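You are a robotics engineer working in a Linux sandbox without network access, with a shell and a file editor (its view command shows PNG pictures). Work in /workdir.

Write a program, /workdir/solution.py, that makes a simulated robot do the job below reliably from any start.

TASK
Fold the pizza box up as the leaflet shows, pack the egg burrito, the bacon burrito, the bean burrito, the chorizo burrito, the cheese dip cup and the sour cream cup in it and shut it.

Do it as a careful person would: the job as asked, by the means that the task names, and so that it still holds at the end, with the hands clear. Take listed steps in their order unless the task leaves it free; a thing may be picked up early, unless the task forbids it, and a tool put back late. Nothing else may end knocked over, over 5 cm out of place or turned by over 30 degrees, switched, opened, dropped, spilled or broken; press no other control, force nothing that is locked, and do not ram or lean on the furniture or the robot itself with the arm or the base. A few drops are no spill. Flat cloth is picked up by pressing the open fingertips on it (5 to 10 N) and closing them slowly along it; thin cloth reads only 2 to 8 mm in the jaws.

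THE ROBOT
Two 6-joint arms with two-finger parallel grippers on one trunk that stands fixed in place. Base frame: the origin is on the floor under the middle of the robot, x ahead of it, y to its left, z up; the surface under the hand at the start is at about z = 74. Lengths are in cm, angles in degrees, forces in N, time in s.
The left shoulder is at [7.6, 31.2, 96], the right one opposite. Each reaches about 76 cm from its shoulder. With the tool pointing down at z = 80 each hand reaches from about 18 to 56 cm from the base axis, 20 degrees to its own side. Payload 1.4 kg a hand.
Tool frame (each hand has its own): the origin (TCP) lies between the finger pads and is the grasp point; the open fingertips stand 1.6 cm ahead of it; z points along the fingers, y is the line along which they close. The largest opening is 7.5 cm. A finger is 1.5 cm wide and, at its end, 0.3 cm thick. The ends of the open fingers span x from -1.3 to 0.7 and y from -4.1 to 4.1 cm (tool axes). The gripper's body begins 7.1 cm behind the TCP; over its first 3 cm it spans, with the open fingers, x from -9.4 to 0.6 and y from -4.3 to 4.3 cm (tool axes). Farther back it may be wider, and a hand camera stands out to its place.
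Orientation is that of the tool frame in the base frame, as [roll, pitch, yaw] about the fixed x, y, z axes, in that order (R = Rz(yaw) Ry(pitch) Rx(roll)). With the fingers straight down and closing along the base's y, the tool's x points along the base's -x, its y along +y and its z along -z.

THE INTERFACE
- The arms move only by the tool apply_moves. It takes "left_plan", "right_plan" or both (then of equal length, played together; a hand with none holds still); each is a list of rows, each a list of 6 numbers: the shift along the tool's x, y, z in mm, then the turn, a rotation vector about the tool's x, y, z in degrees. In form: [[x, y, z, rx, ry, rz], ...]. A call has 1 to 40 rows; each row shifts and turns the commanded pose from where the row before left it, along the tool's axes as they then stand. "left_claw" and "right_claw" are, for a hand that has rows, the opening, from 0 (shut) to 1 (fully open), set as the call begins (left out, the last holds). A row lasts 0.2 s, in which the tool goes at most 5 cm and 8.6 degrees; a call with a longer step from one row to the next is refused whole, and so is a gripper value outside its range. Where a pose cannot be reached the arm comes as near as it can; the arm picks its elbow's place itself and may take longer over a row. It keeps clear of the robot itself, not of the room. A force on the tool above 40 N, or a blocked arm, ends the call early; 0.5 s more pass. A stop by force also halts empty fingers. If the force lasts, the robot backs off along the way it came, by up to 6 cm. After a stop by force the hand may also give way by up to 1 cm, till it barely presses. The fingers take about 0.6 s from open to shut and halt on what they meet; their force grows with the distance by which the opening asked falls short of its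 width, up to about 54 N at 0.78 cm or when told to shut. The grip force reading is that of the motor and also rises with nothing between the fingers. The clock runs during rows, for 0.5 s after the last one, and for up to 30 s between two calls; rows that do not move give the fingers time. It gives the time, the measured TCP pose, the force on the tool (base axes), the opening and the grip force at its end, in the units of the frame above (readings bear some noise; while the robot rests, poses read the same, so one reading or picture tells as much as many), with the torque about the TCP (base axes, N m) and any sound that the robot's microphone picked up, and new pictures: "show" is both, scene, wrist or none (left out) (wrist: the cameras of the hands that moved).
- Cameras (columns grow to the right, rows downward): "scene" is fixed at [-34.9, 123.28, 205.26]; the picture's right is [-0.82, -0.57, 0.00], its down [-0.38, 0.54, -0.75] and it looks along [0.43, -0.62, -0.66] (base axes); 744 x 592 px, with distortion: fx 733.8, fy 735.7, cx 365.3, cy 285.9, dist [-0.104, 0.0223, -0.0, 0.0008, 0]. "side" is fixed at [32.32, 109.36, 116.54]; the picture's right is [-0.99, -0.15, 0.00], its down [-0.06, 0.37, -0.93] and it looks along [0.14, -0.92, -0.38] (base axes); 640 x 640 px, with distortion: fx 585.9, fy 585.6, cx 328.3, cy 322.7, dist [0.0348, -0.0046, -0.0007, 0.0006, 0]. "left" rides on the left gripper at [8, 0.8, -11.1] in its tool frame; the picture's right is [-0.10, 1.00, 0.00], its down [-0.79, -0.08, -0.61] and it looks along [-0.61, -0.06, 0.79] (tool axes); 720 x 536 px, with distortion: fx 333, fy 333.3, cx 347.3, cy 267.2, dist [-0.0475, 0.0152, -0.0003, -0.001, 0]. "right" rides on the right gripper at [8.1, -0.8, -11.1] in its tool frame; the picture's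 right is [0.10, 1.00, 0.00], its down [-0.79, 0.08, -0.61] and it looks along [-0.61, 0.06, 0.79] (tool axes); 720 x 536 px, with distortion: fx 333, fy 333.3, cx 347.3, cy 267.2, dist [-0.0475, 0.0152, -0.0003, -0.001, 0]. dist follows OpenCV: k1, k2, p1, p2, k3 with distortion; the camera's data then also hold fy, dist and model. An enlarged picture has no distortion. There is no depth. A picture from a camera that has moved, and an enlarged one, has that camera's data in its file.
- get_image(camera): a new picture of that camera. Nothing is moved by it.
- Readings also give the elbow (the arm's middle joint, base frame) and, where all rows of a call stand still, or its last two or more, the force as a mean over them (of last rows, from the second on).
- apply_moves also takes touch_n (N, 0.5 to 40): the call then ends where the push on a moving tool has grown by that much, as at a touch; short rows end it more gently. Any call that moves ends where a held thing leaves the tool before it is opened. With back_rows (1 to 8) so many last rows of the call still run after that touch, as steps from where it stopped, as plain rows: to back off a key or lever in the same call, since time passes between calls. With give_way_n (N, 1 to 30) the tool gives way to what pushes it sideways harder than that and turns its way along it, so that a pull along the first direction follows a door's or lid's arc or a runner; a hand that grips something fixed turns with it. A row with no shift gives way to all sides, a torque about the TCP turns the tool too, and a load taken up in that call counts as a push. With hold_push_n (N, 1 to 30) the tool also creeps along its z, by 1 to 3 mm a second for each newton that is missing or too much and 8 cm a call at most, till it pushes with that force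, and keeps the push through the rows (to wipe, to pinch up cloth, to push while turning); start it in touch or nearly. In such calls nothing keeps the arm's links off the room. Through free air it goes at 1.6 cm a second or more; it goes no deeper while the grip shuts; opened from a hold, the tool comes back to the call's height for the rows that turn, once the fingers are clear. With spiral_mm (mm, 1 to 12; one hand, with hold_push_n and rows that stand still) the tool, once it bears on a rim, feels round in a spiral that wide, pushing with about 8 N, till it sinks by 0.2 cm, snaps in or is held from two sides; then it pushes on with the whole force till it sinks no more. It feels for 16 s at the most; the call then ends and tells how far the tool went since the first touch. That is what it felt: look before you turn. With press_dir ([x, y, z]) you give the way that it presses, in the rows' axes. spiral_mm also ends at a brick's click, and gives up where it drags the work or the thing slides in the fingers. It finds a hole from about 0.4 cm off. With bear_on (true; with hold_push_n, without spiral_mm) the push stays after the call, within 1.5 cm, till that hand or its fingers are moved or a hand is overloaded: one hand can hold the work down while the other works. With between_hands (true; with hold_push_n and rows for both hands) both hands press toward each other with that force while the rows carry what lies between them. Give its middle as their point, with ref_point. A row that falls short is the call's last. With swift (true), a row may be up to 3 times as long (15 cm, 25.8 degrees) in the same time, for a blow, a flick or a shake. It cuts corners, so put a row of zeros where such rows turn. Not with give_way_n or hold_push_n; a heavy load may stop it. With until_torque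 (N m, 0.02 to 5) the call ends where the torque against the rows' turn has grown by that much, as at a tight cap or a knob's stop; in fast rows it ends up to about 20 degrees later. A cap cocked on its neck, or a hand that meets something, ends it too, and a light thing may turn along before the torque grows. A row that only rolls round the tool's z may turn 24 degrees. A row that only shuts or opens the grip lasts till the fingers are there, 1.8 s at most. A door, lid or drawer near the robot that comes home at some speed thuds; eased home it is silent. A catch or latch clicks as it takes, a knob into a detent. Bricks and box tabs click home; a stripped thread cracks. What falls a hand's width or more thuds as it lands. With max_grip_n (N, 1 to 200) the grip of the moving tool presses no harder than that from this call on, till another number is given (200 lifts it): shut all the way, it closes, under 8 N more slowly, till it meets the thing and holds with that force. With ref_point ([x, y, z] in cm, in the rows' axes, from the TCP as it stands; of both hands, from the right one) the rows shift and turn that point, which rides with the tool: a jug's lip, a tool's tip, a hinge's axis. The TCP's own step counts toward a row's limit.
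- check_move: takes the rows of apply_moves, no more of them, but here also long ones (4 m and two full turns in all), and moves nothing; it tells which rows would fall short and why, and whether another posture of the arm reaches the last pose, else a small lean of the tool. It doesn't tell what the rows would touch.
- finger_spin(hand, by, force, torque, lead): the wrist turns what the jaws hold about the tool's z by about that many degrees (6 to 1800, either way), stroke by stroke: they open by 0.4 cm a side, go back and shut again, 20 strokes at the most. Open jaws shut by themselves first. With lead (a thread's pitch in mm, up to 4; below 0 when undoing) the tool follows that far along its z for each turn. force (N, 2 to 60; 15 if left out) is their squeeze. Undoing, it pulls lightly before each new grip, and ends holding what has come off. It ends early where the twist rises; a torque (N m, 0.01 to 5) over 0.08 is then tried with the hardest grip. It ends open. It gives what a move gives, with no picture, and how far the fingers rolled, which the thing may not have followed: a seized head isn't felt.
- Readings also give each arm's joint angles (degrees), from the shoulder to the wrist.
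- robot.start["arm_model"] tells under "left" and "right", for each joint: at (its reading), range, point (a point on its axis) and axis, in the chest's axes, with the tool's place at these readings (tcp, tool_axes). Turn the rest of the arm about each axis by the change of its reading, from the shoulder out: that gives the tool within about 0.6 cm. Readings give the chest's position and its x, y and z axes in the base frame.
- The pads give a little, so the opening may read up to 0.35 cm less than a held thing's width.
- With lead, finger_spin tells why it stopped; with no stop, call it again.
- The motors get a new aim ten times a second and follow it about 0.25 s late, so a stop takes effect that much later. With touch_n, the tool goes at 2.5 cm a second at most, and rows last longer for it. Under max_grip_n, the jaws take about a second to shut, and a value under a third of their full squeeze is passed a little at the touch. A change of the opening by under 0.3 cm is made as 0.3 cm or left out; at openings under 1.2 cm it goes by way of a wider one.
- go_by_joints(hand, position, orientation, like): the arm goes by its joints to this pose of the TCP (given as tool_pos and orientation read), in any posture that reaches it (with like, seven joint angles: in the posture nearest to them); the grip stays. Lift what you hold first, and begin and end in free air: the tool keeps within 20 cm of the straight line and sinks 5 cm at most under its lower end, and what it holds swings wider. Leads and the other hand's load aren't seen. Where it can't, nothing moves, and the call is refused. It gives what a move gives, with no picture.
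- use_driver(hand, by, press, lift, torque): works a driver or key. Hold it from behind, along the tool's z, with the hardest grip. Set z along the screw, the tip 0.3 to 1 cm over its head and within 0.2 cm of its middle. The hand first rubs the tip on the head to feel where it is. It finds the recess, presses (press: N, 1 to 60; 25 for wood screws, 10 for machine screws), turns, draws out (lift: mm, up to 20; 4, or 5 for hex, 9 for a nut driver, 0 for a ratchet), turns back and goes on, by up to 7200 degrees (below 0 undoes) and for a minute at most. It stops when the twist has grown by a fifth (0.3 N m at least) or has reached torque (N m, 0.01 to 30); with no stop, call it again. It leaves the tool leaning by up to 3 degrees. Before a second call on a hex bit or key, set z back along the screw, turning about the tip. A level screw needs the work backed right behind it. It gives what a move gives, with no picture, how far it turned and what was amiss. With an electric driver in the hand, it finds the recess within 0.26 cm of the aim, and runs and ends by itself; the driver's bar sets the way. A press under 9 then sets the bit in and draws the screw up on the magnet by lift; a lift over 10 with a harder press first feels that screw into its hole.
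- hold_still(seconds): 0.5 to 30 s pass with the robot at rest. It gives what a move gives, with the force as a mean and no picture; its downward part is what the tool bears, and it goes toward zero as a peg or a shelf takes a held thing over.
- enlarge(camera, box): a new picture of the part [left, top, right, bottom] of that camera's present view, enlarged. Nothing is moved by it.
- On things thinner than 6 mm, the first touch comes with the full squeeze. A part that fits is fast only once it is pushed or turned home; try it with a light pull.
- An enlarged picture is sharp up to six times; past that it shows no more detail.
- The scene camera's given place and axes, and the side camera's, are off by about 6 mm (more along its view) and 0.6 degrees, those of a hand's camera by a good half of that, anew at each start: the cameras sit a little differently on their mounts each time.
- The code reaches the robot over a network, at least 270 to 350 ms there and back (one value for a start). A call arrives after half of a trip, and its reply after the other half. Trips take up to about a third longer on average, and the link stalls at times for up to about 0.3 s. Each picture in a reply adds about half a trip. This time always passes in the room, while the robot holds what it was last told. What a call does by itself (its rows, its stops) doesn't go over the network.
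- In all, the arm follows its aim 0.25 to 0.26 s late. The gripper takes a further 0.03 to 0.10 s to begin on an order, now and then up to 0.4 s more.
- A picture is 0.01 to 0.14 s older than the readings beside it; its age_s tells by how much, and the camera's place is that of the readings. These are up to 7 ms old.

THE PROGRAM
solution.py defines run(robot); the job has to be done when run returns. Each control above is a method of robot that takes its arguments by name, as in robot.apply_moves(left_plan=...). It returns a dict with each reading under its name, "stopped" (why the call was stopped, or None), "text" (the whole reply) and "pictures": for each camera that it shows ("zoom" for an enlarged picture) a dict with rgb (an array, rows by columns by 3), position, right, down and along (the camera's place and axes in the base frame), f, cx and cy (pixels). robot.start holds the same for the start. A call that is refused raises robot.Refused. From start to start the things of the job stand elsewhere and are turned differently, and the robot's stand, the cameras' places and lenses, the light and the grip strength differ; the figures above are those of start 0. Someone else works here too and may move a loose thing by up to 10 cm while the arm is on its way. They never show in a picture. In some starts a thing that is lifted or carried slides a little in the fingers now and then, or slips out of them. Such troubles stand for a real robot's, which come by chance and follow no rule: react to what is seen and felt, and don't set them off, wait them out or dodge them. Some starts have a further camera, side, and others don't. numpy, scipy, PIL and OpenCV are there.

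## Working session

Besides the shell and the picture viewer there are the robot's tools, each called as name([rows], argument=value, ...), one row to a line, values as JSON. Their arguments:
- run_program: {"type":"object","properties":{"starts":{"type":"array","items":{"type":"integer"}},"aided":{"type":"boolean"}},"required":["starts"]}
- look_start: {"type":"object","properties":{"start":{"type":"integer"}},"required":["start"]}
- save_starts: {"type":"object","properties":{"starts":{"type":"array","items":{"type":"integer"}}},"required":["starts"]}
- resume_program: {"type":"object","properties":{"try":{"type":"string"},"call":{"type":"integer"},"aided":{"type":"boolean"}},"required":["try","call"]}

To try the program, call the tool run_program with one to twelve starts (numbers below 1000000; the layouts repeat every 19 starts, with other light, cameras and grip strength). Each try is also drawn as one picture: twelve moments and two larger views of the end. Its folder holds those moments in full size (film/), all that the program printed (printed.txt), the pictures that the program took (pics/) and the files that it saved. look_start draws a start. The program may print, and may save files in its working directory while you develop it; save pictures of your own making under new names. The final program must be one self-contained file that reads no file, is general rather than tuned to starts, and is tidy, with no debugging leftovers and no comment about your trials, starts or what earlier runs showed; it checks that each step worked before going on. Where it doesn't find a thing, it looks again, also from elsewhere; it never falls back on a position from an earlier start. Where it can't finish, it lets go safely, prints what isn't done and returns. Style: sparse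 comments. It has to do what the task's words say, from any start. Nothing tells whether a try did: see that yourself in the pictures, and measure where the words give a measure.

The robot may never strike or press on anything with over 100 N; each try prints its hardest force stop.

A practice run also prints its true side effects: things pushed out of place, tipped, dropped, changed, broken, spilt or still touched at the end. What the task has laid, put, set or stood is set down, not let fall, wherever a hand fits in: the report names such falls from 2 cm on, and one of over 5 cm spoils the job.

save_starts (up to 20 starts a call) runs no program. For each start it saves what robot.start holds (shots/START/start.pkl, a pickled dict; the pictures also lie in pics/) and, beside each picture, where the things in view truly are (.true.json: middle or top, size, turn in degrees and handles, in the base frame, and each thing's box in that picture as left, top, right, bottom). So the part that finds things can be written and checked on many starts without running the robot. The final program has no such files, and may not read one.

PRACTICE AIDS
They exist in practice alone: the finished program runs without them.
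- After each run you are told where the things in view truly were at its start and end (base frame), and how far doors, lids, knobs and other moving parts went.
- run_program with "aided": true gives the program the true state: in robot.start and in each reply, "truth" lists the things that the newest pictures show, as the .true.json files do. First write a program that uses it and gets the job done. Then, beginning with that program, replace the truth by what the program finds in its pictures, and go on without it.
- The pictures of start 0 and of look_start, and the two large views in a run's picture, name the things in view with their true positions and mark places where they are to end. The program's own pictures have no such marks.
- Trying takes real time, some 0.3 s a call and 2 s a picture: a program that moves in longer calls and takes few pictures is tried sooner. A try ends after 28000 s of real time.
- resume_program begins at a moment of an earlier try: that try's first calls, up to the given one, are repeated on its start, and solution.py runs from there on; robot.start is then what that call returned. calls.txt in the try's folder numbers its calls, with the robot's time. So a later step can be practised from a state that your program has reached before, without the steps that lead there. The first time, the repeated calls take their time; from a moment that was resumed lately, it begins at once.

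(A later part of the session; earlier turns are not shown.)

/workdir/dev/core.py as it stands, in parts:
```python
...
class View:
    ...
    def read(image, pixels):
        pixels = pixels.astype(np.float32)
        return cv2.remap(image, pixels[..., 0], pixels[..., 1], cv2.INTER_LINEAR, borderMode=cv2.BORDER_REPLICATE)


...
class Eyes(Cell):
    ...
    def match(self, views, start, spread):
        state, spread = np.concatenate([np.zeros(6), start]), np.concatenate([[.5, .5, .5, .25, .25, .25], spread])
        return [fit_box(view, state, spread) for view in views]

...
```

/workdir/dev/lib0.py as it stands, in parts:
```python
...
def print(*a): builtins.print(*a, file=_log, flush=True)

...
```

```bash
cd /workdir; dev/lg 083_start28 223:270 'wedge|catch|AIM|LOOK|TXT' | cut -c1-140; cat /tmp/w.py
```

```text
== 083_start28
#223 LOOK r [(315, 4), (255, 6)] [45.2 -3.8 -10.2] b=[-0. -0. 0.1] fs=75 | TRUE [43.8 -3.7 -10. ] t0
 choose wedge_plan l -77.4 z=[0.09, -0.52, -0.85] x=[-0.26, -0.83, 0.49]
 choose wedge_plan r -0.3 z=[0.25, 0.3, -0.92] x=[-0.1, -0.94, -0.33]
#225 AIM r [(192, 4)] [45.1 -3.6 -10.2] b=[0. -0. 0.] fs=74 | TRUE [43.8 -3.7 -10. ] t0 fs=73
#226 catch_edge<wedge r tip=[-13.6 0.4 2. ] F=[-0.2 0.1 0.5] w=6.51 g=0
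#227 catch_edge<wedge r tip=[-13.5 0.4 1.1] F=[1.9 2. -8.7] w=6.47 g=0
#228 catch_edge<wedge r tip=[-10.7 -0. 1.4] F=[1.3 0.9 -3.6] w=6.51 g=0
#229 catch_edge<wedge r tip=[-10.8 -0.7 0.4] F=[1.3 -0.3 -22.7] w=6.47 g=0
#230 catch_edge<wedge r tip=[-10.8 -0.7 0.3] F=[1.3 -0.3 -22.2] w=6.47 g=0
#231 catch_edge<wedge r tip=[-10.7 -0.7 0.3] F=[1.2 -0.3 -22. ] w=6.47 g=0
#232 catch_edge<wedge r tip=[-10.7 -0.7 0.3] F=[1.2 -0.3 -21.9] w=6.47 g=0
#233 wedge<side_wall r tip=[-11.2 -0.7 0.2] F=[1.6 -0.5 -22.2] w=5.32 g=7
#234 wedge<side_wall r tip=[-9.7 -0.6 0.8] F=[0.5 -1. -17.7] w=2.06 g=0
#235 wedge<side_wall r tip=[-13. -0.9 0.2] F=[-2. -1.3 -18.4] w=7.21 g=0
#236 wedge<side_wall r tip=[-12.9 -1. 0.2] F=[-3.1 -1.8 -18.3] w=5.42 g=3
#237 wedge<side_wall r tip=[-10.8 -1.1 0.6] F=[-2. -0.5 -7.4] w=0.00 g=27
#238 wedge<side_wall r tip=[-10.5 -1. 0.4] F=[0.5 0. -9.6] w=0.00 g=27
#239 wedge<side_wall r tip=[-10.8 -1.2 1.1] F=[-0. -0.1 -0.4] w=0.00 g=27
#240 lift_off<wedge r tip=[-11. -1.3 1. ] F=[-0. -0.2 0.2] w=0.00 g=27
#242 lift_off<wedge r tip=[-10.8 -1. 7.2] F=[0.1 0.1 0. ] w=5.46 g=0
#246 LOOK r [(289, 3), (305, 3)] [46. -4.4 -8.7] b=[-0. -0. 0.2] fs=74 ns=2 | TRUE [44.6 -4.2 -9. ] t0 fs=73
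 choose wedge_plan l -88.4 z=[0.1, -0.52, -0.85] x=[-0.23, -0.84, 0.49]
 choose wedge_plan r -0.6 z=[0.25, 0.31, -0.92] x=[-0.07, -0.94, -0.33]
 choose wedge_plan l -88.4 z=[0.1, -0.52, -0.85] x=[-0.23, -0.84, 0.49]
 choose wedge_plan r -0.6 z=[0.25, 0.31, -0.92] x=[-0.07, -0.94, -0.33]
#248 AIM r [(201, 4)] [45.8 -4.1 -8.5] b=[0. -0. 0.1] fs=74 ns=2 | TRUE [44.6 -4.2 -9. ] t0 fs=73
#249 catch_edge<wedge r tip=[-13.7 -3. 1.9] F=[-0.3 -0.2 1.1] w=6.47 g=0
#250 catch_edge<wedge r tip=[-13.7 -3.1 1.1] F=[2.8 2.3 -11.2] w=6.44 g=0
#251 catch_edge<wedge r tip=[-10.5 -3.2 1.9] F=[1.8 1.3 -5.6] w=6.47 g=0
#252 catch_edge<wedge r tip=[-10.8 -3.6 0.7] F=[1.2 -0.5 -21.8] w=6.44 g=0
#253 catch_edge<wedge r tip=[-10.7 -3.7 0.6] F=[1.1 -0.5 -21. ] w=6.44 g=0
#254 catch_edge<wedge r tip=[-10.7 -3.7 0.6] F=[0.9 -0.7 -20.7] w=6.44 g=0
#255 catch_edge<wedge r tip=[-10.7 -3.7 0.5] F=[0.9 -0.7 -20.1] w=6.44 g=0
#256 catch_edge<wedge r tip=[-10.6 -3.7 0.5] F=[0.9 -0.7 -20.3] w=6.44 g=0
#257 wedge<side_wall r tip=[-10.6 -3.7 0.5] F=[0.9 -0.8 -20.3] w=5.53 g=4
#258 wedge<side_wall r tip=[-8.8 -3.8 0.5] F=[0.3 -1. -15.7] w=0.00 g=45
#259 wedge<side_wall r tip=[-12.9 -4.1 0.5] F=[-2. -1.7 -17.1] w=7.17 g=0
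#260 wedge<side_wall r tip=[-12.7 -4.1 0.4] F=[-3.6 -2.2 -15.6] w=5.56 g=6
#261 wedge<side_wall r tip=[-11. -4.2 0.7] F=[-0.7 -0.7 -5.8] w=0.00 g=17
#262 wedge<side_wall r tip=[-10.7 -4.2 0.5] F=[0.8 0.1 -9. ] w=0.00 g=16
#263 wedge<side_wall r tip=[-11. -4.3 1.4] F=[-0. -0.3 -0.1] w=0.00 g=17
#264 lift_off<wedge r tip=[-11.2 -4.4 1.3] F=[0.1 -0.2 0.2] w=0.00 g=17
#266 lift_off<wedge r tip=[-11.1 -4.3 7.5] F=[0.2 0.1 -1. ] w=5.49 g=0
#270 LOOK r [(318, 4), (382, 18)] [46.2 -4.7 -8.3] b=[-0. -0. -0.] fs=74 | TRUE [44.7 -4.5 -8. ] t0 fs=73
 choose wedge_plan l -93.0 z=[0.11, -0.52, -0.85] x=[-0.23, -0.84, 0.49]
 choose wedge_plan r -0.6 z=[0.24, 0.31, -0.92] x=[-0.07, -0.94, -0.33]
import re,glob,sys
for d in sorted(glob.glob(f'/workdir/runs/{sys.argv[1]}_start*')):
    L=open(d+'/log.txt').read().split('\n'); print(d[-8:])
    i=0
    while i<len(L):
        if L[i].startswith('STEP raising the side'):
            j=i+1
            while j<len(L) and not L[j].startswith(('STEP','STAGE')): j+=1
            seg=L[i:j]; ch=[l for l in seg if 'choose wedge_plan' in l]
            w=[l for l in seg if 'catch_edge' in l and 'tip=' in l and 'travel' not in l]
            if w:
                arm=re.search(r' ([lr]) tip',w[0]).group(1); tip=re.search(r'tip=(\[.*?\])',w[0]).group(1)
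                c=max([l for l in ch[-4:] if f'wedge_plan {arm} ' in l],key=lambda l:float(l.split()[3]))
                look=[l for l in seg if 'LOOK' in l]
                print(' ',L[i].split()[5],arm,tip,c.split('wedge_plan')[1][2:],'|',look[-1].split('TRUE')[1] if look else '', 'REACH' if any('reach' in l for l in seg) else '','STOP' if any('stopped' in l for l in seg) else '')
            i=j
        else: i+=1
```

```bash
cd /workdir; cat dev/src/3_arm.py
```

```text
# ---------------------------------------------------------------- the arms

LOWEST = np.array([-148, -88, 2, -88, 2, -118.])
HIGHEST = np.array([173, 118, 175, 88, 178, 118.])
STIFFNESS = np.array([80, 80, 80, 10, 10, 10.])  # N m per radian
FRICTION = np.array([.25, .8, .55, .55, .5, .4])  # degrees by which a moving joint trails
FLANGE = np.array([[0, 0, 1.], [0, 1, 0], [-1, 0, 0]])
# Balls (x, y, z, radius) that cover a finger, the rest of the hand, and the links behind it.
FINGER = np.array([(-.3, .2, 1., .6), (-.4, .5, -.8, .9), (-.8, 1., -3, 1.3), (-3, .6, -3.8, 1.1),
                   (-1, 1.5, -6, 1.6), (-4.4, 1.5, -6.3, 1.6), (-7.8, 1.5, -6.8, 1.5)])
HAND = np.array([(x, y, -9, 2.) for x in (-7.8, -4.4, -1) for y in (-2.8, 2.8)]
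                + [(-4.4, 0, -12, 3.8), (-4.4, 0, -16.6, 3.8), (4, 0, -11.5, 1.3), (9.2, .8, -12, 2.7)])
LINKS = {3: np.array([(0, 0, 0, 4.4), (7.2, 0, 4.8, 4.4)]),
         2: np.array([(0, 0, 0, 5.2), (3, 0, 6, 4.6)] + [(x, 0, 6, 4.8) for x in (8, 12, 16, 20)]),
         1: np.array([(0, 0, z, 5.) for z in (11, 16, 21)])}
TIP_BALLS, FINGER_BALLS, HAND_BALLS = 4, 2 * len(FINGER), 2 * len(FINGER) + len(HAND)


class Arm:
    """Kinematics and give of one arm, and what was last asked of it."""

    def __init__(self, name):
        self.name, self.side = name, 1 if name == 'left' else -1
        self.base = np.array([6., 30. * self.side, 96.])
        self.aim = self.sent = self.reading = None
        self.opening, self.grip, self.twist = 7.5, 0., np.zeros(3)
        self.trail = np.zeros(6)
        self.offsets = np.zeros(6)  # true joint angles less their readings
        self.bias = np.zeros(3)  # what the last picture showed of the error that is left
        self.shift = np.zeros(3)  # the camera's place less its given place
        self.white = np.array([.1, 0, 0, 0])  # how the camera sees the table
        self.load, self.mount, self.astray = None, None, False

    @property
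    def pose(self):
        return pose(self.bias) @ self.true(self.reading)

    @property
    def goal(self):
        return pose(self.bias) @ self.true(self.aim)

    def true(self, reading, offsets=None):
        return self.links(self.joints(reading)[0] + (self.offsets if offsets is None else offsets))[-1]

    def as_read(self, T):
        return self.links(self.joints(pose(-self.bias) @ T)[0] - self.offsets)[-1]

    def bearing(self, p):
        return np.degrees(np.arctan2(p[..., 1] - self.base[1], p[..., 0] - self.base[0]))

    def joints(self, T):
        """The joint angles for tool poses, and the degrees left to the nearest limit."""
        wrist = at(T, (-4.4, 0, -16.63))
        swing = self.bearing(wrist)
        R = turn(UP, -swing) @ rot(T)
        yaw = np.degrees(np.arcsin(np.clip(R[..., 1, 2], -1, 1)))
        pitch = np.degrees(np.arctan2(-R[..., 2, 2], R[..., 0, 2]))
        left = np.swapaxes(turn(V, pitch) @ turn(UP, yaw) @ FLANGE, -1, -2) @ R
        roll = np.degrees(np.arctan2(left[..., 1, 0], left[..., 0, 0]))
        out = norm((wrist - self.base)[..., :2]) - 2 - 7.4 * cos(pitch)
        high = wrist[..., 2] - self.base[2] + 7.4 * sin(pitch)
        upper, fore, span = 26.4, math.hypot(24.5, 6), np.hypot(out, high)
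        lift = np.degrees(np.arctan2(high, out)
                          + np.arccos(np.clip((upper ** 2 + span ** 2 - fore ** 2) / (2 * upper * span), -1, 1)))
        drop = np.degrees(np.arctan2(high - upper * sin(lift), out - upper * cos(lift)) - math.atan2(6, 24.5))
        q = np.stack([-self.side * swing, 90 - lift, lift - drop, pitch + drop,
                      90 + self.side * yaw, -self.side * roll], -1)
        read = q - self.offsets
        return q, np.minimum(4 * (upper + fore - span) - 4, np.minimum(read - LOWEST, HIGHEST - read).min(-1))

    def links(self, q):
        """The frames of the six joints and of the tool."""
        steps = [pose(self.base, turn(UP, -self.side * q[..., 0])), pose((2, 0, 0), turn(V, q[..., 1])),
                 pose((0, 0, 26.4), turn(V, q[..., 2] - 90)), pose((24.5, 0, 6), turn(V, q[..., 3])),
                 pose((7.4, 0, 0), turn(UP, self.side * (q[..., 4] - 90)) @ FLANGE),
                 pose(R=turn(UP, -self.side * q[..., 5])), pose((4.4, 0, 16.63))]
        frames = steps[:1]
        for step in steps[1:]:
            frames.append(frames[-1] @ step)
        return frames

    def levers(self, q, point):
        """The joints' torques for each newton along x, y and z at the point."""
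        axes = (-self.side * UP, V, V, V, -self.side * U, -self.side * UP)
        return np.stack([np.cross(spin(rot(frame), axis), (point - pos(frame)) / 100)
                         for frame, axis in zip(self.links(q), axes)], -2)

    def pushing(self, T, force, spot=TIP):
        """The pose to ask for, so that the soft arm stays at T while a spot of the tool pushes with the force."""
        q, give = self.give(T, force, spot)
        return self.links(q + give * borne(give)[..., None])[-1]

    def within(self, T):
        """The pose on the way to T that does not strain the wrist from where it is."""
        q, goal = self.joints(np.array([self.pose, T]))[0]
        return self.links(q + (goal - q) * borne((goal - q) * 1.1))[-1]

    def give(self, T, force, spot=TIP):
        q = self.joints(T)[0]
        return q, np.degrees(spin(self.levers(q, at(T, spot)), force) / STIFFNESS)

    def force(self):
        """The push at the fingertips, from how far the joints fall short."""
        q, weight = self.joints(self.reading)[0], 1 / np.array([.4, .7, 1., .1, .1, .1])
        torque = np.radians(self.joints(self.aim)[0] - q) * STIFFNESS
        return np.linalg.lstsq(self.levers(q, at(self.reading, TIP)) * weight[:, None], torque * weight, rcond=None)[0]

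    def balls(self, q, opening):
        frames = self.links(q)
        fingers = np.stack([(FINGER + [0, opening / 2, 0, 0]) * [1, side, 1, 1] for side in (-1, 1)], 1).reshape(-1, 4)
        parts = [(frames[-1], fingers), (frames[-1], HAND * [1, self.side, 1, 1])]
        parts += [(frames[i], balls) for i, balls in LINKS.items()]
        if self.load is not None:
            parts.append((frames[-1], self.load))
        middles = [balls[:, :3] @ np.swapaxes(rot(T), -1, -2) + pos(T)[..., None, :] for T, balls in parts]
        return np.concatenate(middles, -2), np.concatenate([balls[:, 3] for _, balls in parts])


def borne(give):
    """The share of a force that the wrist bears without stalling."""
    return 10 / np.maximum(abs(give[..., 3:]).max(-1), 10)


def block_gap(middles, radii, block):
    frame, half = block
    return (norm(np.maximum(abs((middles - pos(frame)) @ rot(frame)) - half, 0)) - radii).min(-1)


def ball_gap(middles, radii, others, other_radii):
    squares = (middles ** 2).sum(-1)[..., None] + (others ** 2).sum(-1) - 2 * middles @ others.T
    return (np.sqrt(np.maximum(squares, 0)) - radii[:, None] - other_radii).min((-1, -2))


def upright(heading, lean=0., toward=0.):
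    """The tool pointing down with its camera toward the heading, then leant to point toward another one."""
    return turn(spin(turn(UP, toward), -V), lean) @ turn(UP, np.asarray(heading, float) + 180) @ DOWN


def stances(leans=(0, 12, 24, 36), step=30):
    heading, lean, toward = grid(range(0, 360, step), leans, range(0, 360, 30))
    keep = (lean > 0) | (toward == 0)
    return upright(heading[keep], lean[keep], toward[keep]), lean[keep]


CROSSBAR = pose((4, 0, 83.75)), np.array([12.6, 45, 2.75])
MAST = pose((-4, 0, 120)), np.array([5.5, 5, 35])


def calibrate(arms, sightings, place):
    """Set the joints' offsets from views of the box and their fits. Gives the box's place."""
    slop = np.diag(np.square([.4, .4, .4, .2, .2, .2]))
    weights = [np.linalg.cholesky(np.linalg.inv(fit.doubt[ERROR, ERROR] + slop)).T for _, fit in sightings]

    def misses(x):
        parts = [x[:12] / np.tile([.6, 2.5, 2.5, 4, 3, 3], 2), (x[12:] - place[[0, 1, 5]]) / 4]
        for (view, fit), weight in zip(sightings, weights):
            tool = view.arm.true(view.reading, x[:12].reshape(2, 6)[arms.index(view.arm)])
            error = inverse(view.tool) @ box_pose(fit.state[PLACE]) @ inverse(flat(*x[12:])) @ tool
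            parts.append(weight @ (np.concatenate([rotvec(rot(error)), pos(error)]) - fit.state[ERROR]))
        return np.concatenate(parts)

    x = least_squares(misses, np.concatenate([np.zeros(12), place[[0, 1, 5]]]), loss='soft_l1', max_nfev=15).x
    for arm, offsets in zip(arms, x[:12].reshape(2, 6)):
        arm.offsets = offsets
    return place_of(x[12:])
```

```bash
cd /workdir; cat > /tmp/w2.py <<'EOF'
import re,glob,sys
import numpy as np
def num(s): return [float(x) for x in s.replace(',',' ').split()]
rows=[]
for d in sorted(glob.glob('/workdir/runs/0[78]*_start*')):
    if d.split('/')[-1][:3]<sys.argv[1]: continue
    try: L=open(d+'/log.txt').read().split('\n')
    except: continue
    i=0
    while i<len(L):
        if L[i].startswith('STEP raising the side'):
            j=i+1
            while j<len(L) and not L[j].startswith(('STEP','STAGE')): j+=1
            seg=L[i:j]; ch=[l for l in seg if 'choose wedge_plan' in l]
            w=[l for l in seg if re.match(r'#\d+ catch_edge',l)]
            W=[l for l in seg if re.match(r'#\d+ wedge',l)]
            if w and W:
                arm=re.search(r' ([lr]) tip',w[0]).group(1)
                T=lambda l:num(re.search(r'tip=\[(.*?)\]',l).group(1)); F=lambda l:num(re.search(r'F=\[(.*?)\]',l).group(1))
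                c=max([l for l in ch[-4:] if f'wedge_plan {arm} ' in l],key=lambda l:float(l.split()[3]))
                z=num(re.search(r'z=\[(.*?)\]',c).group(1)); x=num(re.search(r'x=\[(.*?)\]',c).group(1))
                look=[l for l in seg if 'LOOK' in l][-1]; side='fs' if T(w[0])[0]>0 else 'ns'
                m=re.search(side+r'=(\d+)',look.split('TRUE')[0]); a=int(m.group(1)) if m else 0
                s=np.sign(T(w[0])[0])
                drag=[l for l in w[2:] if F(l)[2]>-14]
                wg=' '.join('%s/%s'%re.search(r'w=([\d.]+) g=(\d+)',l).groups() for l in W[:-2])
                print(d.split('/')[-1][1:].replace('_start',':').ljust(6),L[i].split()[5].ljust(4),arm,side,'OK ' if a>50 else 'no ',f'xz={x[2]:+.2f} xy={x[1]:+.0f} z0={T(w[1])[2]:.1f} F0={F(w[1])[2]:.0f} drag={s*(T(w[1])[0]-T(drag[-1])[0]) if drag else 0:.1f}x{len(drag)} n={len(w)-2-len(drag)} u={s*T(w[-1])[0]:.1f} F={F(w[-1])[2]:.0f} |',wg)
            i=j
        else: i+=1
EOF
python3 /tmp/w2.py 078 | sort -k5,5 -k3,4 -s | cut -c1-170
```

```text
78:0   #99  l ns OK  xz=-0.25 xy=+1 z0=1.0 F0=-12 drag=2.5x1 n=4 u=11.2 F=-21 | 6.34/9 5.38/4 7.23/0 5.81/0 4.96/1 4.83/15 6.22/0 4.72/18 4.30/20 6.18/0 4.14/7 0.54/25
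80:10  #68  l ns OK  xz=-0.17 xy=+1 z0=1.1 F0=-6 drag=2.9x1 n=6 u=10.3 F=-22 | 6.19/10 5.92/11 7.21/0 5.98/11 5.10/9 5.00/14 6.19/0 5.00/20 4.79/19 6.19/0 4.73/22 3.23/19
78:3   #79  r fs OK  xz=+0.00 xy=-1 z0=1.0 F0=-6 drag=3.6x2 n=4 u=9.8 F=-22 | 5.90/4 5.58/10 7.13/0 5.40/16 5.08/14 6.19/0 5.08/23 4.18/12 6.16/0 4.57/15 0.54/18
80:16  #83  r fs OK  xz=+0.00 xy=+1 z0=0.9 F0=-4 drag=1.6x2 n=4 u=11.3 F=-22 | 6.44/6 4.85/0 7.26/0 6.04/17 5.18/9 4.79/12 6.14/0 4.92/18 2.90/19
80:3   #82  r fs OK  xz=+0.00 xy=-1 z0=0.9 F0=-5 drag=2.5x2 n=4 u=10.7 F=-22 | 6.34/7 5.83/11 7.16/0 5.83/17 5.18/3 4.82/12 6.19/0 4.90/19 3.64/19
80:6   #88  r fs OK  xz=+0.00 xy=-1 z0=0.8 F0=-5 drag=2.9x2 n=3 u=10.5 F=-22 | 6.32/6 3.60/0 7.17/0 5.88/15 5.20/11 5.07/14 6.15/0 5.07/19 2.92/22
83:22  #80  r fs OK  xz=-0.25 xy=-1 z0=1.2 F0=-5 drag=2.3x1 n=4 u=10.6 F=-23 | 6.15/9 4.15/0 7.21/0 5.78/9 5.13/9 4.76/12 6.15/0 4.96/20 3.47/14
83:37  #81  r fs OK  xz=+0.00 xy=+1 z0=0.8 F0=-4 drag=1.6x2 n=3 u=11.5 F=-22 | 6.40/6 3.72/0 7.10/0 5.51/16 4.84/11 6.11/0 4.97/21 3.98/22 6.19/0 4.63/20 2.65/10
83:30  #81  r ns OK  xz=-0.17 xy=-1 z0=1.1 F0=-6 drag=2.3x1 n=6 u=11.1 F=-23 | 6.22/11 3.70/0 7.21/0 5.98/15 5.10/8 5.08/15 6.16/0 5.05/20 4.78/21 6.16/0 4.82/15 3.77/13
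78:2   #141 l fs OK  xz=+0.00 xy=-1 z0=1.0 F0=-5 drag=2.9x2 n=4 u=10.0 F=-23 | 6.45/6 4.16/0 7.17/0 6.05/13 5.28/15 4.84/13 6.20/0 4.95/20 3.21/22
80:1   #146 l fs OK  xz=+0.00 xy=+1 z0=0.9 F0=-6 drag=3.2x2 n=3 u=10.0 F=-23 | 6.14/6 5.74/10 7.22/0 5.81/4 5.22/9 5.00/13 6.18/0 5.00/20 3.48/14
80:10  #103 l fs OK  xz=-0.33 xy=+1 z0=1.1 F0=-4 drag=1.5x1 n=3 u=11.5 F=-23 | 6.09/17 3.06/0 7.17/0 5.71/1 5.13/6 4.83/14 6.22/0 5.00/14 3.16/19
80:12  #179 l fs OK  xz=-0.33 xy=+1 z0=1.1 F0=-4 drag=1.9x2 n=3 u=11.4 F=-21 | 6.19/10 3.17/0 7.12/0 5.88/11 5.10/7 4.52/13 6.21/0 4.99/19 3.56/13
80:15  #190 l fs OK  xz=+0.00 xy=+1 z0=0.8 F0=-4 drag=1.6x1 n=3 u=11.7 F=-23 | 6.19/11 4.28/0 7.24/0 5.64/4 5.13/7 5.07/13 6.26/0 4.86/19 4.15/19 6.19/0 3.84/10 0.31/25
80:8   #102 l fs OK  xz=+0.00 xy=+1 z0=0.8 F0=-4 drag=1.9x2 n=2 u=11.3 F=-23 | 6.22/10 5.96/9 7.12/0 6.00/16 5.20/8 5.08/14 6.16/0 4.96/20 3.68/9
83:31  #190 l fs OK  xz=-0.33 xy=+1 z0=1.2 F0=-5 drag=3.4x2 n=3 u=9.6 F=-22 | 6.10/17 4.11/0 7.14/0 5.69/1 5.05/5 4.90/16 6.21/0 4.99/15 3.76/15
83:33  #136 l fs OK  xz=+0.00 xy=+1 z0=0.8 F0=-5 drag=2.4x2 n=3 u=11.1 F=-22 | 6.11/13 4.32/0 7.17/0 5.89/4 5.09/6 5.06/14 6.24/0 5.02/19 3.87/19
83:34  #186 l fs OK  xz=-0.17 xy=+1 z0=1.0 F0=-5 drag=1.7x1 n=5 u=11.6 F=-22 | 6.28/7 5.22/8 7.18/0 5.89/1 5.14/7 4.88/14 6.17/0 4.98/21 3.78/13
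78:14  #107 l ns OK  xz=-0.41 xy=+1 z0=1.3 F0=-6 drag=2.9x1 n=4 u=11.0 F=-22 | 6.38/8 5.54/10 7.22/0 6.32/4 5.16/4 5.02/13 6.18/0 4.76/16 4.26/24 6.21/0 4.93/15 3.86/20
78:2   #102 l ns OK  xz=-0.17 xy=+1 z0=1.0 F0=-10 drag=2.7x1 n=8 u=10.9 F=-21 | 6.38/8 5.83/9 7.24/0 5.90/15 5.15/9 5.02/15 6.20/0 4.88/18 4.42/22 6.20/0 4.73/20 3.30/17
78:3   #120 l ns OK  xz=-0.09 xy=+1 z0=1.0 F0=-6 drag=2.3x1 n=5 u=11.3 F=-22 | 6.30/7 5.72/10 7.16/0 5.62/0 5.15/8 5.08/13 6.16/0 4.97/20 4.61/21 6.19/0 4.61/18 3.67/13
78:7   #204 l ns OK  xz=-0.41 xy=+1 z0=1.5 F0=-5 drag=3.0x1 n=5 u=10.6 F=-22 | 6.40/9 3.07/0 7.18/0 6.07/9 5.11/7 5.03/15 6.22/0 5.00/14 3.81/23
80:12  #147 l ns OK  xz=-0.09 xy=+1 z0=1.1 F0=-6 drag=2.5x1 n=4 u=11.0 F=-22 | 6.08/8 5.17/14 7.23/0 5.80/1 5.15/10 5.04/14 6.21/0 4.84/19 4.42/20 6.19/0 4.63/19 3.51/12
80:13  #175 l ns OK  xz=-0.09 xy=+1 z0=1.0 F0=-6 drag=2.4x1 n=6 u=11.0 F=-22 | 6.34/6 5.12/10 7.18/0 5.58/1 5.06/15 6.13/0 4.90/17 4.00/20 6.19/0 4.77/20 3.26/15
80:15  #151 l ns OK  xz=-0.09 xy=+1 z0=1.0 F0=-5 drag=2.4x1 n=5 u=11.1 F=-22 | 6.36/10 5.17/9 7.14/0 5.20/3 5.03/15 6.22/0 4.96/20 4.32/20 6.19/0 4.59/13 0.24/30
80:18  #133 l ns OK  xz=-0.09 xy=+1 z0=0.8 F0=-6 drag=2.9x1 n=4 u=10.6 F=-22 | 6.19/9 5.93/9 7.20/0 5.98/16 5.17/10 5.07/14 6.14/0 4.94/20 4.26/21 6.16/0 4.60/17 3.07/15
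80:3   #123 l ns OK  xz=-0.09 xy=+1 z0=0.8 F0=-6 drag=2.7x1 n=6 u=10.9 F=-22 | 6.37/6 5.33/0 7.20/0 5.36/3 5.04/15 6.19/0 4.93/24 4.43/20 6.16/0 4.61/20 3.49/15
80:6   #154 l ns OK  xz=-0.17 xy=+1 z0=1.0 F0=-10 drag=2.5x1 n=5 u=11.2 F=-20 | 5.95/9 5.13/11 7.14/0 5.47/1 4.96/14 6.15/0 4.73/15 2.86/22
83:22  #120 l ns OK  xz=-0.09 xy=+1 z0=0.9 F0=-6 drag=2.1x1 n=4 u=11.5 F=-22 | 6.05/10 4.39/0 7.24/0 5.81/3 5.07/5 5.00/14 6.15/0 4.90/14 4.28/22 6.15/0 4.73/17 4.05/21 6
83:26  #118 l ns OK  xz=-0.41 xy=+1 z0=1.5 F0=-6 drag=2.7x1 n=5 u=10.9 F=-22 | 5.85/5 5.28/11 7.20/0 5.65/2 5.22/8 5.03/15 6.20/0 5.00/20 4.60/19 6.17/0 4.85/20 3.45/16
83:31  #157 l ns OK  xz=-0.09 xy=+1 z0=1.1 F0=-6 drag=2.6x1 n=5 u=10.9 F=-22 | 6.31/6 6.01/12 7.20/0 6.08/15 5.19/12 5.07/13 6.15/0 4.89/18 4.65/19 6.21/0 4.59/16 2.75/19
83:32  #178 l ns OK  xz=-0.09 xy=+1 z0=1.0 F0=-7 drag=2.9x1 n=6 u=10.8 F=-22 | 6.37/6 5.29/9 7.24/0 5.48/1 5.05/14 6.13/0 5.00/21 4.43/19 6.16/0 4.72/20 3.10/20
83:33  #179 l ns OK  xz=-0.33 xy=+1 z0=1.2 F0=-6 drag=3.2x1 n=6 u=10.4 F=-22 | 6.34/9 5.18/14 7.17/0 5.44/1 4.99/15 6.18/0 4.90/15 3.07/18
83:34  #128 l ns OK  xz=-0.25 xy=+1 z0=1.2 F0=-5 drag=1.9x1 n=7 u=11.9 F=-22 | 6.25/6 4.63/0 7.15/0 5.33/16 4.96/15 6.15/0 4.94/19 4.20/20 6.18/0 4.51/10 0.26/24
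83:36  #262 l ns OK  xz=-0.33 xy=+1 z0=1.3 F0=-7 drag=3.0x1 n=5 u=10.8 F=-21 | 6.36/8 4.99/12 7.22/0 5.73/4 5.03/4 4.80/14 6.20/0 4.64/16 2.92/16
83:37  #113 l ns OK  xz=-0.09 xy=+1 z0=1.2 F0=-8 drag=2.9x1 n=6 u=10.7 F=-22 | 6.27/5 5.28/10 7.20/0 5.64/1 5.12/14 5.04/14 6.11/0 4.97/19 4.45/22 6.21/0 4.76/20 2.68/20
78:0   #129 r fs OK  xz=+0.00 xy=+1 z0=0.7 F0=-4 drag=1.7x1 n=3 u=11.4 F=-22 | 6.14/8 2.37/0 7.15/0 5.42/16 4.69/13 6.11/0 4.85/17 3.81/18
78:11  #133 r fs OK  xz=+0.00 xy=-1 z0=0.3 F0=-3 drag=3.0x2 n=2 u=10.4 F=-24 | 6.07/16 5.48/9 7.14/0 5.70/3 5.11/4 5.03/13 6.22/0 5.11/22 3.92/10 6.14/0 4.48/12 1.41/22
78:14  #137 r fs OK  xz=+0.00 xy=-1 z0=0.8 F0=-5 drag=1.6x1 n=5 u=10.4 F=-24 | 6.35/6 4.41/0 7.22/0 5.86/15 5.25/11 4.93/13 6.21/0 5.02/19 2.93/13
78:17  #825 r fs OK  xz=+0.00 xy=-1 z0=0.7 F0=-5 drag=1.8x3 n=3 u=11.7 F=-23 | 6.08/9 5.52/10 7.19/0 5.55/8 5.05/15 6.26/0 4.93/18 4.62/24 6.23/0 4.31/8 0.84/26
78:7   #277 r fs OK  xz=+0.00 xy=-1 z0=1.0 F0=-6 drag=1.6x1 n=3 u=11.6 F=-24 | 6.18/6 3.07/0 7.18/0 5.33/8 5.03/15 6.22/0 5.07/18 3.22/15
78:9   #128 r fs OK  xz=+0.00 xy=+1 z0=0.7 F0=-4 drag=3.1x2 n=4 u=10.0 F=-23 | 6.19/9 1.44/0 7.15/0 5.40/3 4.70/11 6.19/0 5.04/22 3.36/10
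80:13  #144 r fs OK  xz=+0.00 xy=+1 z0=1.1 F0=-6 drag=2.8x2 n=4 u=10.2 F=-22 | 6.19/6 3.86/0 7.14/0 5.84/15 5.17/7 4.83/14 6.19/0 4.98/20 3.14/23
80:18  #105 r fs OK  xz=+0.00 xy=+1 z0=1.0 F0=-5 drag=1.9x1 n=4 u=11.0 F=-22 | 6.21/10 4.60/0 7.15/0 5.41/0 4.71/14 6.19/0 4.99/19 2.81/24
80:4   #198 r fs OK  xz=+0.00 xy=-1 z0=0.9 F0=-3 drag=2.9x2 n=3 u=10.5 F=-22 | 5.99/11 3.74/0 7.16/0 5.63/0 5.05/1 4.68/16 6.21/0 5.07/20 3.19/10
80:5   #155 r fs OK  xz=-0.17 xy=-1 z0=1.0 F0=-5 drag=2.5x2 n=4 u=10.8 F=-23 | 6.39/11 3.69/0 7.17/0 6.33/15 5.34/15 4.53/12 6.15/0 5.04/18 3.24/15
83:19  #145 r fs OK  xz=-0.09 xy=+1 z0=0.7 F0=-4 drag=3.0x2 n=4 u=10.1 F=-22 | 6.15/9 5.07/12 7.21/0 5.68/0 4.90/4 4.56/13 6.12/0 4.66/20 3.30/20
83:26  #194 r fs OK  xz=+0.00 xy=+1 z0=1.1 F0=-5 drag=1.7x2 n=4 u=11.5 F=-23 | 5.70/8 0.28/17 7.20/0 5.53/0 0.30/33
83:28  #182 r fs OK  xz=+0.00 xy=+1 z0=0.6 F0=-4 drag=2.1x1 n=4 u=10.6 F=-23 | 6.16/10 5.00/12 7.14/0 5.39/0 4.72/13 6.19/0 4.72/16 2.52/17
83:30  #115 r fs OK  xz=+0.09 xy=+1 z0=0.7 F0=-4 drag=1.9x2 n=3 u=11.2 F=-23 | 6.34/10 4.85/0 7.12/0 5.65/12 5.05/1 4.54/12 6.22/1 5.08/22 3.25/14
83:32  #135 r fs OK  xz=+0.09 xy=+1 z0=1.1 F0=-4 drag=2.0x2 n=4 u=11.1 F=-22 | 6.37/5 4.97/0 7.21/0 5.91/9 5.21/12 4.72/14 6.21/0 4.89/19 0.41/3
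83:35  #101 r fs OK  xz=-0.17 xy=-1 z0=1.1 F0=-5 drag=2.1x1 n=3 u=11.1 F=-22 | 6.09/6 5.13/16 7.21/0 5.95/2 5.13/1 5.00/17 6.19/0 5.07/20 4.15/20 6.15/0 4.73/16 0.37/4
83:36  #111 r fs OK  xz=+0.00 xy=-1 z0=0.6 F0=-4 drag=2.2x2 n=4 u=11.1 F=-22 | 6.44/6 5.58/8 7.22/0 6.04/5 5.15/6 5.03/15 6.24/0 5.11/20 3.47/14
78:11  #175 r ns OK  xz=-0.33 xy=-1 z0=1.1 F0=-8 drag=1.5x1 n=4 u=12.0 F=-22 | 6.33/9 5.59/10 7.18/0 5.59/2 5.00/12 6.14/0 4.92/14 4.66/22 6.14/0 4.74/18 3.55/14
78:17  #855 r ns OK  xz=+0.00 xy=-1 z0=1.1 F0=-7 drag=2.3x1 n=4 u=11.3 F=-21 | 6.35/6 5.18/0 7.16/0 5.58/6 5.12/14 6.17/0 5.02/25 4.25/23 6.20/0 4.62/24 0.28/20
78:9   #220 r ns OK  xz=-0.33 xy=-1 z0=1.1 F0=-8 drag=2.6x1 n=4 u=10.9 F=-22 | 6.29/7 5.04/12 7.22/0 5.54/1 5.02/11 6.22/0 4.63/17 4.01/20 6.19/0 4.70/15 2.69/15
80:1   #176 r ns OK  xz=-0.09 xy=-1 z0=1.0 F0=-7 drag=2.4x1 n=5 u=11.1 F=-22 | 6.36/6 5.00/0 7.25/0 6.18/14 5.22/12 5.11/14 6.14/0 5.03/19 4.51/24 6.18/0 4.81/23 3.18/23
80:4   #100 r ns OK  xz=-0.25 xy=-1 z0=1.2 F0=-9 drag=2.8x1 n=5 u=11.2 F=-21 | 6.38/10 2.94/0 7.24/0 5.94/14 5.12/6 5.02/14 6.20/0 4.80/14 4.30/26 6.20/0 4.77/16 3.75/13
80:5   #224 r ns OK  xz=-0.09 xy=-1 z0=0.9 F0=-6 drag=2.8x1 n=5 u=10.8 F=-22 | 6.18/6 5.19/8 7.14/0 5.19/7 5.07/13 6.12/0 5.01/19 4.44/22 6.21/0 4.89/19 3.15/16
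80:8   #129 r ns OK  xz=+0.00 xy=-1 z0=0.9 F0=-7 drag=2.4x1 n=4 u=11.3 F=-21 | 6.16/7 3.52/0 7.22/0 6.04/0 5.20/12 5.08/14 6.16/0 5.00/19 4.04/23 6.18/0 4.78/19 3.50/10
83:19  #213 r ns OK  xz=-0.25 xy=-1 z0=1.0 F0=-8 drag=2.7x1 n=4 u=11.1 F=-22 | 6.32/10 4.32/0 7.14/0 5.58/13 5.00/14 6.15/0 4.79/18 4.18/17 6.15/0 4.76/18 4.05/21 6.26/0 
83:28  #84  l fs no  xz=-0.33 xy=+1 z0=1.3 F0=-6 drag=1.5x1 n=3 u=11.5 F=-23 | 6.26/7 4.13/0 7.17/0 5.56/11 1.78/0
78:0   #75  l ns no  xz=+0.17 xy=-1 z0=0.8 F0=-13 drag=2.9x1 n=4 u=10.9 F=-21 | 6.32/8 4.22/0 7.18/0 4.98/14 0.06/0
80:15  #98  l ns no  xz=-0.33 xy=+1 z0=1.1 F0=-4 drag=1.7x1 n=5 u=11.5 F=-22 | 6.32/7 2.96/0 7.17/0 5.34/14 1.09/0
83:19  #82  l ns no  xz=+0.17 xy=-1 z0=0.9 F0=-13 drag=5.7x3 n=6 u=8.6 F=-18 | 0.00/41 0.00/41 7.17/0 5.54/2 0.00/16
83:33  #85  l ns no  xz=-0.41 xy=+1 z0=1.2 F0=-6 drag=3.1x1 n=6 u=10.8 F=-21 | 6.34/9 3.46/0 7.14/0 5.63/8 5.02/1 0.00/31
78:9   #92  r fs no  xz=+0.09 xy=+1 z0=0.8 F0=-4 drag=2.0x2 n=4 u=10.8 F=-22 | 6.36/11 1.61/0 7.15/0 5.81/8 5.06/7 0.07/0
80:18  #81  r fs no  xz=+0.00 xy=+1 z0=1.1 F0=-5 drag=1.6x1 n=4 u=11.5 F=-22 | 6.37/6 4.71/0 7.15/0 5.51/11 0.99/0
83:35  #64  r fs no  xz=-0.25 xy=-1 z0=1.2 F0=-5 drag=3.1x2 n=5 u=9.0 F=-24 | 6.26/5 3.67/0 7.17/0 6.02/13 5.07/4 0.44/0
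78:11  #80  r ns no  xz=-0.17 xy=-1 z0=1.1 F0=-6 drag=2.9x1 n=6 u=10.2 F=-22 | 6.29/10 4.51/0 7.14/0 6.07/16 5.03/3 1.52/0
83:28  #121 l fs no  xz=-0.33 xy=+1 z0=1.3 F0=-6 drag=2.5x2 n=4 u=10.4 F=-23 | 6.05/14 3.53/0 7.14/0 5.67/0 5.00/2 1.19/0
83:34  #161 l fs no  xz=-0.33 xy=+1 z0=1.1 F0=-4 drag=1.8x1 n=3 u=11.1 F=-22 | 6.34/9 2.91/0 7.18/0 5.74/11 5.14/6 0.00/14
80:15  #123 l ns no  xz=-0.25 xy=+1 z0=1.1 F0=-4 drag=2.7x1 n=7 u=10.3 F=-23 | 6.29/8 3.84/0 7.24/0 5.92/13 5.13/5 0.00/0
80:6   #120 l ns no  xz=-0.17 xy=+1 z0=1.1 F0=-8 drag=1.9x1 n=5 u=11.7 F=-22 | 6.32/10
83:33  #111 l ns no  xz=-0.41 xy=+1 z0=1.2 F0=-6 drag=2.6x1 n=5 u=11.3 F=-21 | 6.34/8 3.33/0 7.14/0 5.86/8 5.06/5 1.76/0
83:34  #101 l ns no  xz=-0.33 xy=+1 z0=1.3 F0=-5 drag=2.9x1 n=6 u=10.7 F=-22 | 6.38/8 3.29/0 7.21/0 6.10/11 5.08/2 0.61/0
83:35  #131 l ns no  xz=-0.41 xy=+1 z0=1.1 F0=-11 drag=3.1x1 n=7 u=10.9 F=-20 | 5.41/5 0.00/44 7.21/0 5.95/4 5.03/0 0.03/0
83:35  #171 l ns no  xz=-0.41 xy=+1 z0=1.0 F0=-11 drag=2.9x1 n=6 u=10.9 F=-20 | 6.26/5 0.00/27 7.14/0 5.81/3 5.00/0 0.07/0
83:35  #197 l ns no  xz=-0.41 xy=+1 z0=1.1 F0=-11 drag=2.6x1 n=8 u=11.4 F=-20 | 6.26/4 0.00/2 7.21/0 5.75/1 5.03/0 0.85/0
83:35  #237 l ns no  xz=-0.49 xy=+1 z0=1.2 F0=-12 drag=2.8x1 n=12 u=11.3 F=-20 | 5.47/4 0.00/41 7.17/0 6.02/1 5.00/0 0.00/0
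83:35  #269 l ns no  xz=-0.41 xy=+1 z0=1.1 F0=-11 drag=2.8x1 n=11 u=11.2 F=-19 | 5.61/5 0.00/21 7.17/0 5.64/9 4.96/3 0.54/0
83:36  #204 l ns no  xz=+0.00 xy=+1 z0=1.0 F0=-8 drag=2.8x1 n=5 u=11.0 F=-22 | 6.32/6 4.37/0 7.14/0 5.81/5 5.19/10 5.03/15 6.20/0 5.03/21 4.17/20 5.46/0 1.91/0 0.00/15
78:7   #235 r fs no  xz=+0.00 xy=+1 z0=1.0 F0=-5 drag=3.1x2 n=5 u=9.0 F=-24 | 6.44/6 3.81/0 7.18/0 6.33/14 5.25/13 0.00/2
80:13  #117 r fs no  xz=+0.00 xy=+1 z0=1.2 F0=-5 drag=2.6x2 n=6 u=9.1 F=-24 | 6.37/9 3.50/0 7.20/0 5.36/0 0.06/0
80:4   #132 r fs no  xz=+0.09 xy=+1 z0=0.8 F0=-4 drag=2.4x2 n=4 u=10.4 F=-21 | 6.26/7 3.72/0 7.21/0 6.02/10 5.11/5 1.54/0
80:4   #171 r fs no  xz=-0.17 xy=-1 z0=0.9 F0=-5 drag=3.9x2 n=5 u=8.6 F=-22 | 6.36/9 3.31/0 7.17/0 6.31/14 5.20/10 1.34/0
80:5   #118 r fs no  xz=+0.09 xy=+1 z0=0.8 F0=-4 drag=2.7x2 n=3 u=10.4 F=-23 | 6.36/5 3.84/0 7.14/0 6.12/14 5.16/8 1.80/0
83:19  #110 r fs no  xz=+0.00 xy=+1 z0=0.6 F0=-4 drag=2.2x2 n=3 u=11.0 F=-22 | 6.32/8 4.22/0 7.17/0 6.15/14 5.13/9 3.30/0
83:26  #150 r fs no  xz=+0.09 xy=+1 z0=1.1 F0=-5 drag=1.6x2 n=4 u=11.6 F=-23 | 6.40/6 4.35/0 7.22/0 5.88/16 5.25/14 4.75/14 6.20/0 4.85/24 0.65/0
83:28  #147 r fs no  xz=+0.09 xy=+1 z0=0.6 F0=-4 drag=1.5x1 n=5 u=11.5 F=-22 | 5.60/8 3.67/0 7.17/0 5.39/0 3.08/0
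78:11  #106 r ns no  xz=-0.25 xy=-1 z0=1.2 F0=-7 drag=3.1x1 n=7 u=10.4 F=-22 | 6.14/11 2.92/0 7.18/0 5.96/10 5.11/9 1.96/0
78:9   #158 r ns no  xz=-0.33 xy=-1 z0=1.0 F0=-9 drag=2.9x1 n=6 u=10.8 F=-21 | 1.73/4 0.00/42 7.18/0 5.50/1 0.00/6
78:9   #195 r ns no  xz=-0.33 xy=-1 z0=1.1 F0=-9 drag=2.6x1 n=5 u=11.0 F=-22 | 6.29/8 3.89/0 7.15/0 5.74/2 5.06/3 1.51/0
80:16  #125 r ns no  xz=-0.49 xy=-1 z0=1.1 F0=-10 drag=3.1x1 n=11 u=10.8 F=-20 | 4.03/4 0.00/12 7.23/0 4.46/4 0.00/44
80:16  #167 r ns no  xz=-0.49 xy=-1 z0=1.1 F0=-10 drag=2.8x1 n=6 u=11.3 F=-22 | 6.34/8 2.94/0 7.23/0 5.87/3 5.08/1 0.00/24
80:16  #205 r ns no  xz=-0.49 xy=-1 z0=1.1 F0=-12 drag=2.9x1 n=11 u=11.2 F=-21 | 5.94/5 0.00/11 7.19/0 5.58/7 0.00/44
80:16  #247 r ns no  xz=-0.49 xy=-1 z0=1.3 F0=-11 drag=3.1x1 n=12 u=10.7 F=-21 | 5.71/4 0.00/1 7.16/0 5.02/2 0.00/39
80:16  #290 r ns no  xz=-0.49 xy=-1 z0=1.2 F0=-11 drag=2.9x1 n=7 u=11.0 F=-22 | 5.58/4 0.00/13 7.19/0 5.54/6 0.40/0
80:16  #328 r ns no  xz=-0.49 xy=-1 z0=1.3 F0=-11 drag=3.0x1 n=7 u=11.0 F=-22 | 6.04/4 0.00/2 7.19/0 5.61/7 5.02/3 0.00/0
80:5   #186 r ns no  xz=-0.09 xy=-1 z0=0.9 F0=-7 drag=2.9x1 n=6 u=10.5 F=-21 | 6.30/6 0.00/29 7.20/0 5.49/5 0.00/0
83:19  #176 r ns no  xz=-0.33 xy=-1 z0=1.0 F0=-9 drag=2.8x1 n=6 u=11.0 F=-21 | 6.05/12 0.58/0 7.17/0 5.47/1 1.29/0
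83:28  #211 r ns no  xz=-0.33 xy=-1 z0=1.1 F0=-9 drag=2.8x1 n=4 u=10.7 F=-22 | 5.32/7 2.06/0 7.21/0 5.42/3 0.00/27
83:28  #246 r ns no  xz=-0.33 xy=-1 z0=1.1 F0=-11 drag=3.2x1 n=5 u=10.6 F=-20 | 5.53/4 0.00/45 7.17/0 5.56/6 0.00/17
83:28  #270 r ns no  xz=-0.33 xy=-1 z0=1.1 F0=-10 drag=3.0x1 n=7 u=10.7 F=-21 | 6.26/4 0.00/33 7.17/0 5.63/2 5.04/0 0.00/0
83:36  #139 r ns no  xz=+0.00 xy=-1 z0=1.2 F0=-8 drag=3.1x1 n=6 u=10.5 F=-21 | 6.32/6 0.00/14 7.14/0 5.85/4 5.11/5 0.00/40
83:36  #178 r ns no  xz=+0.00 xy=-1 z0=1.1 F0=-8 drag=3.1x1 n=6 u=10.3 F=-21 | 5.50/4 0.00/11 7.14/0
```

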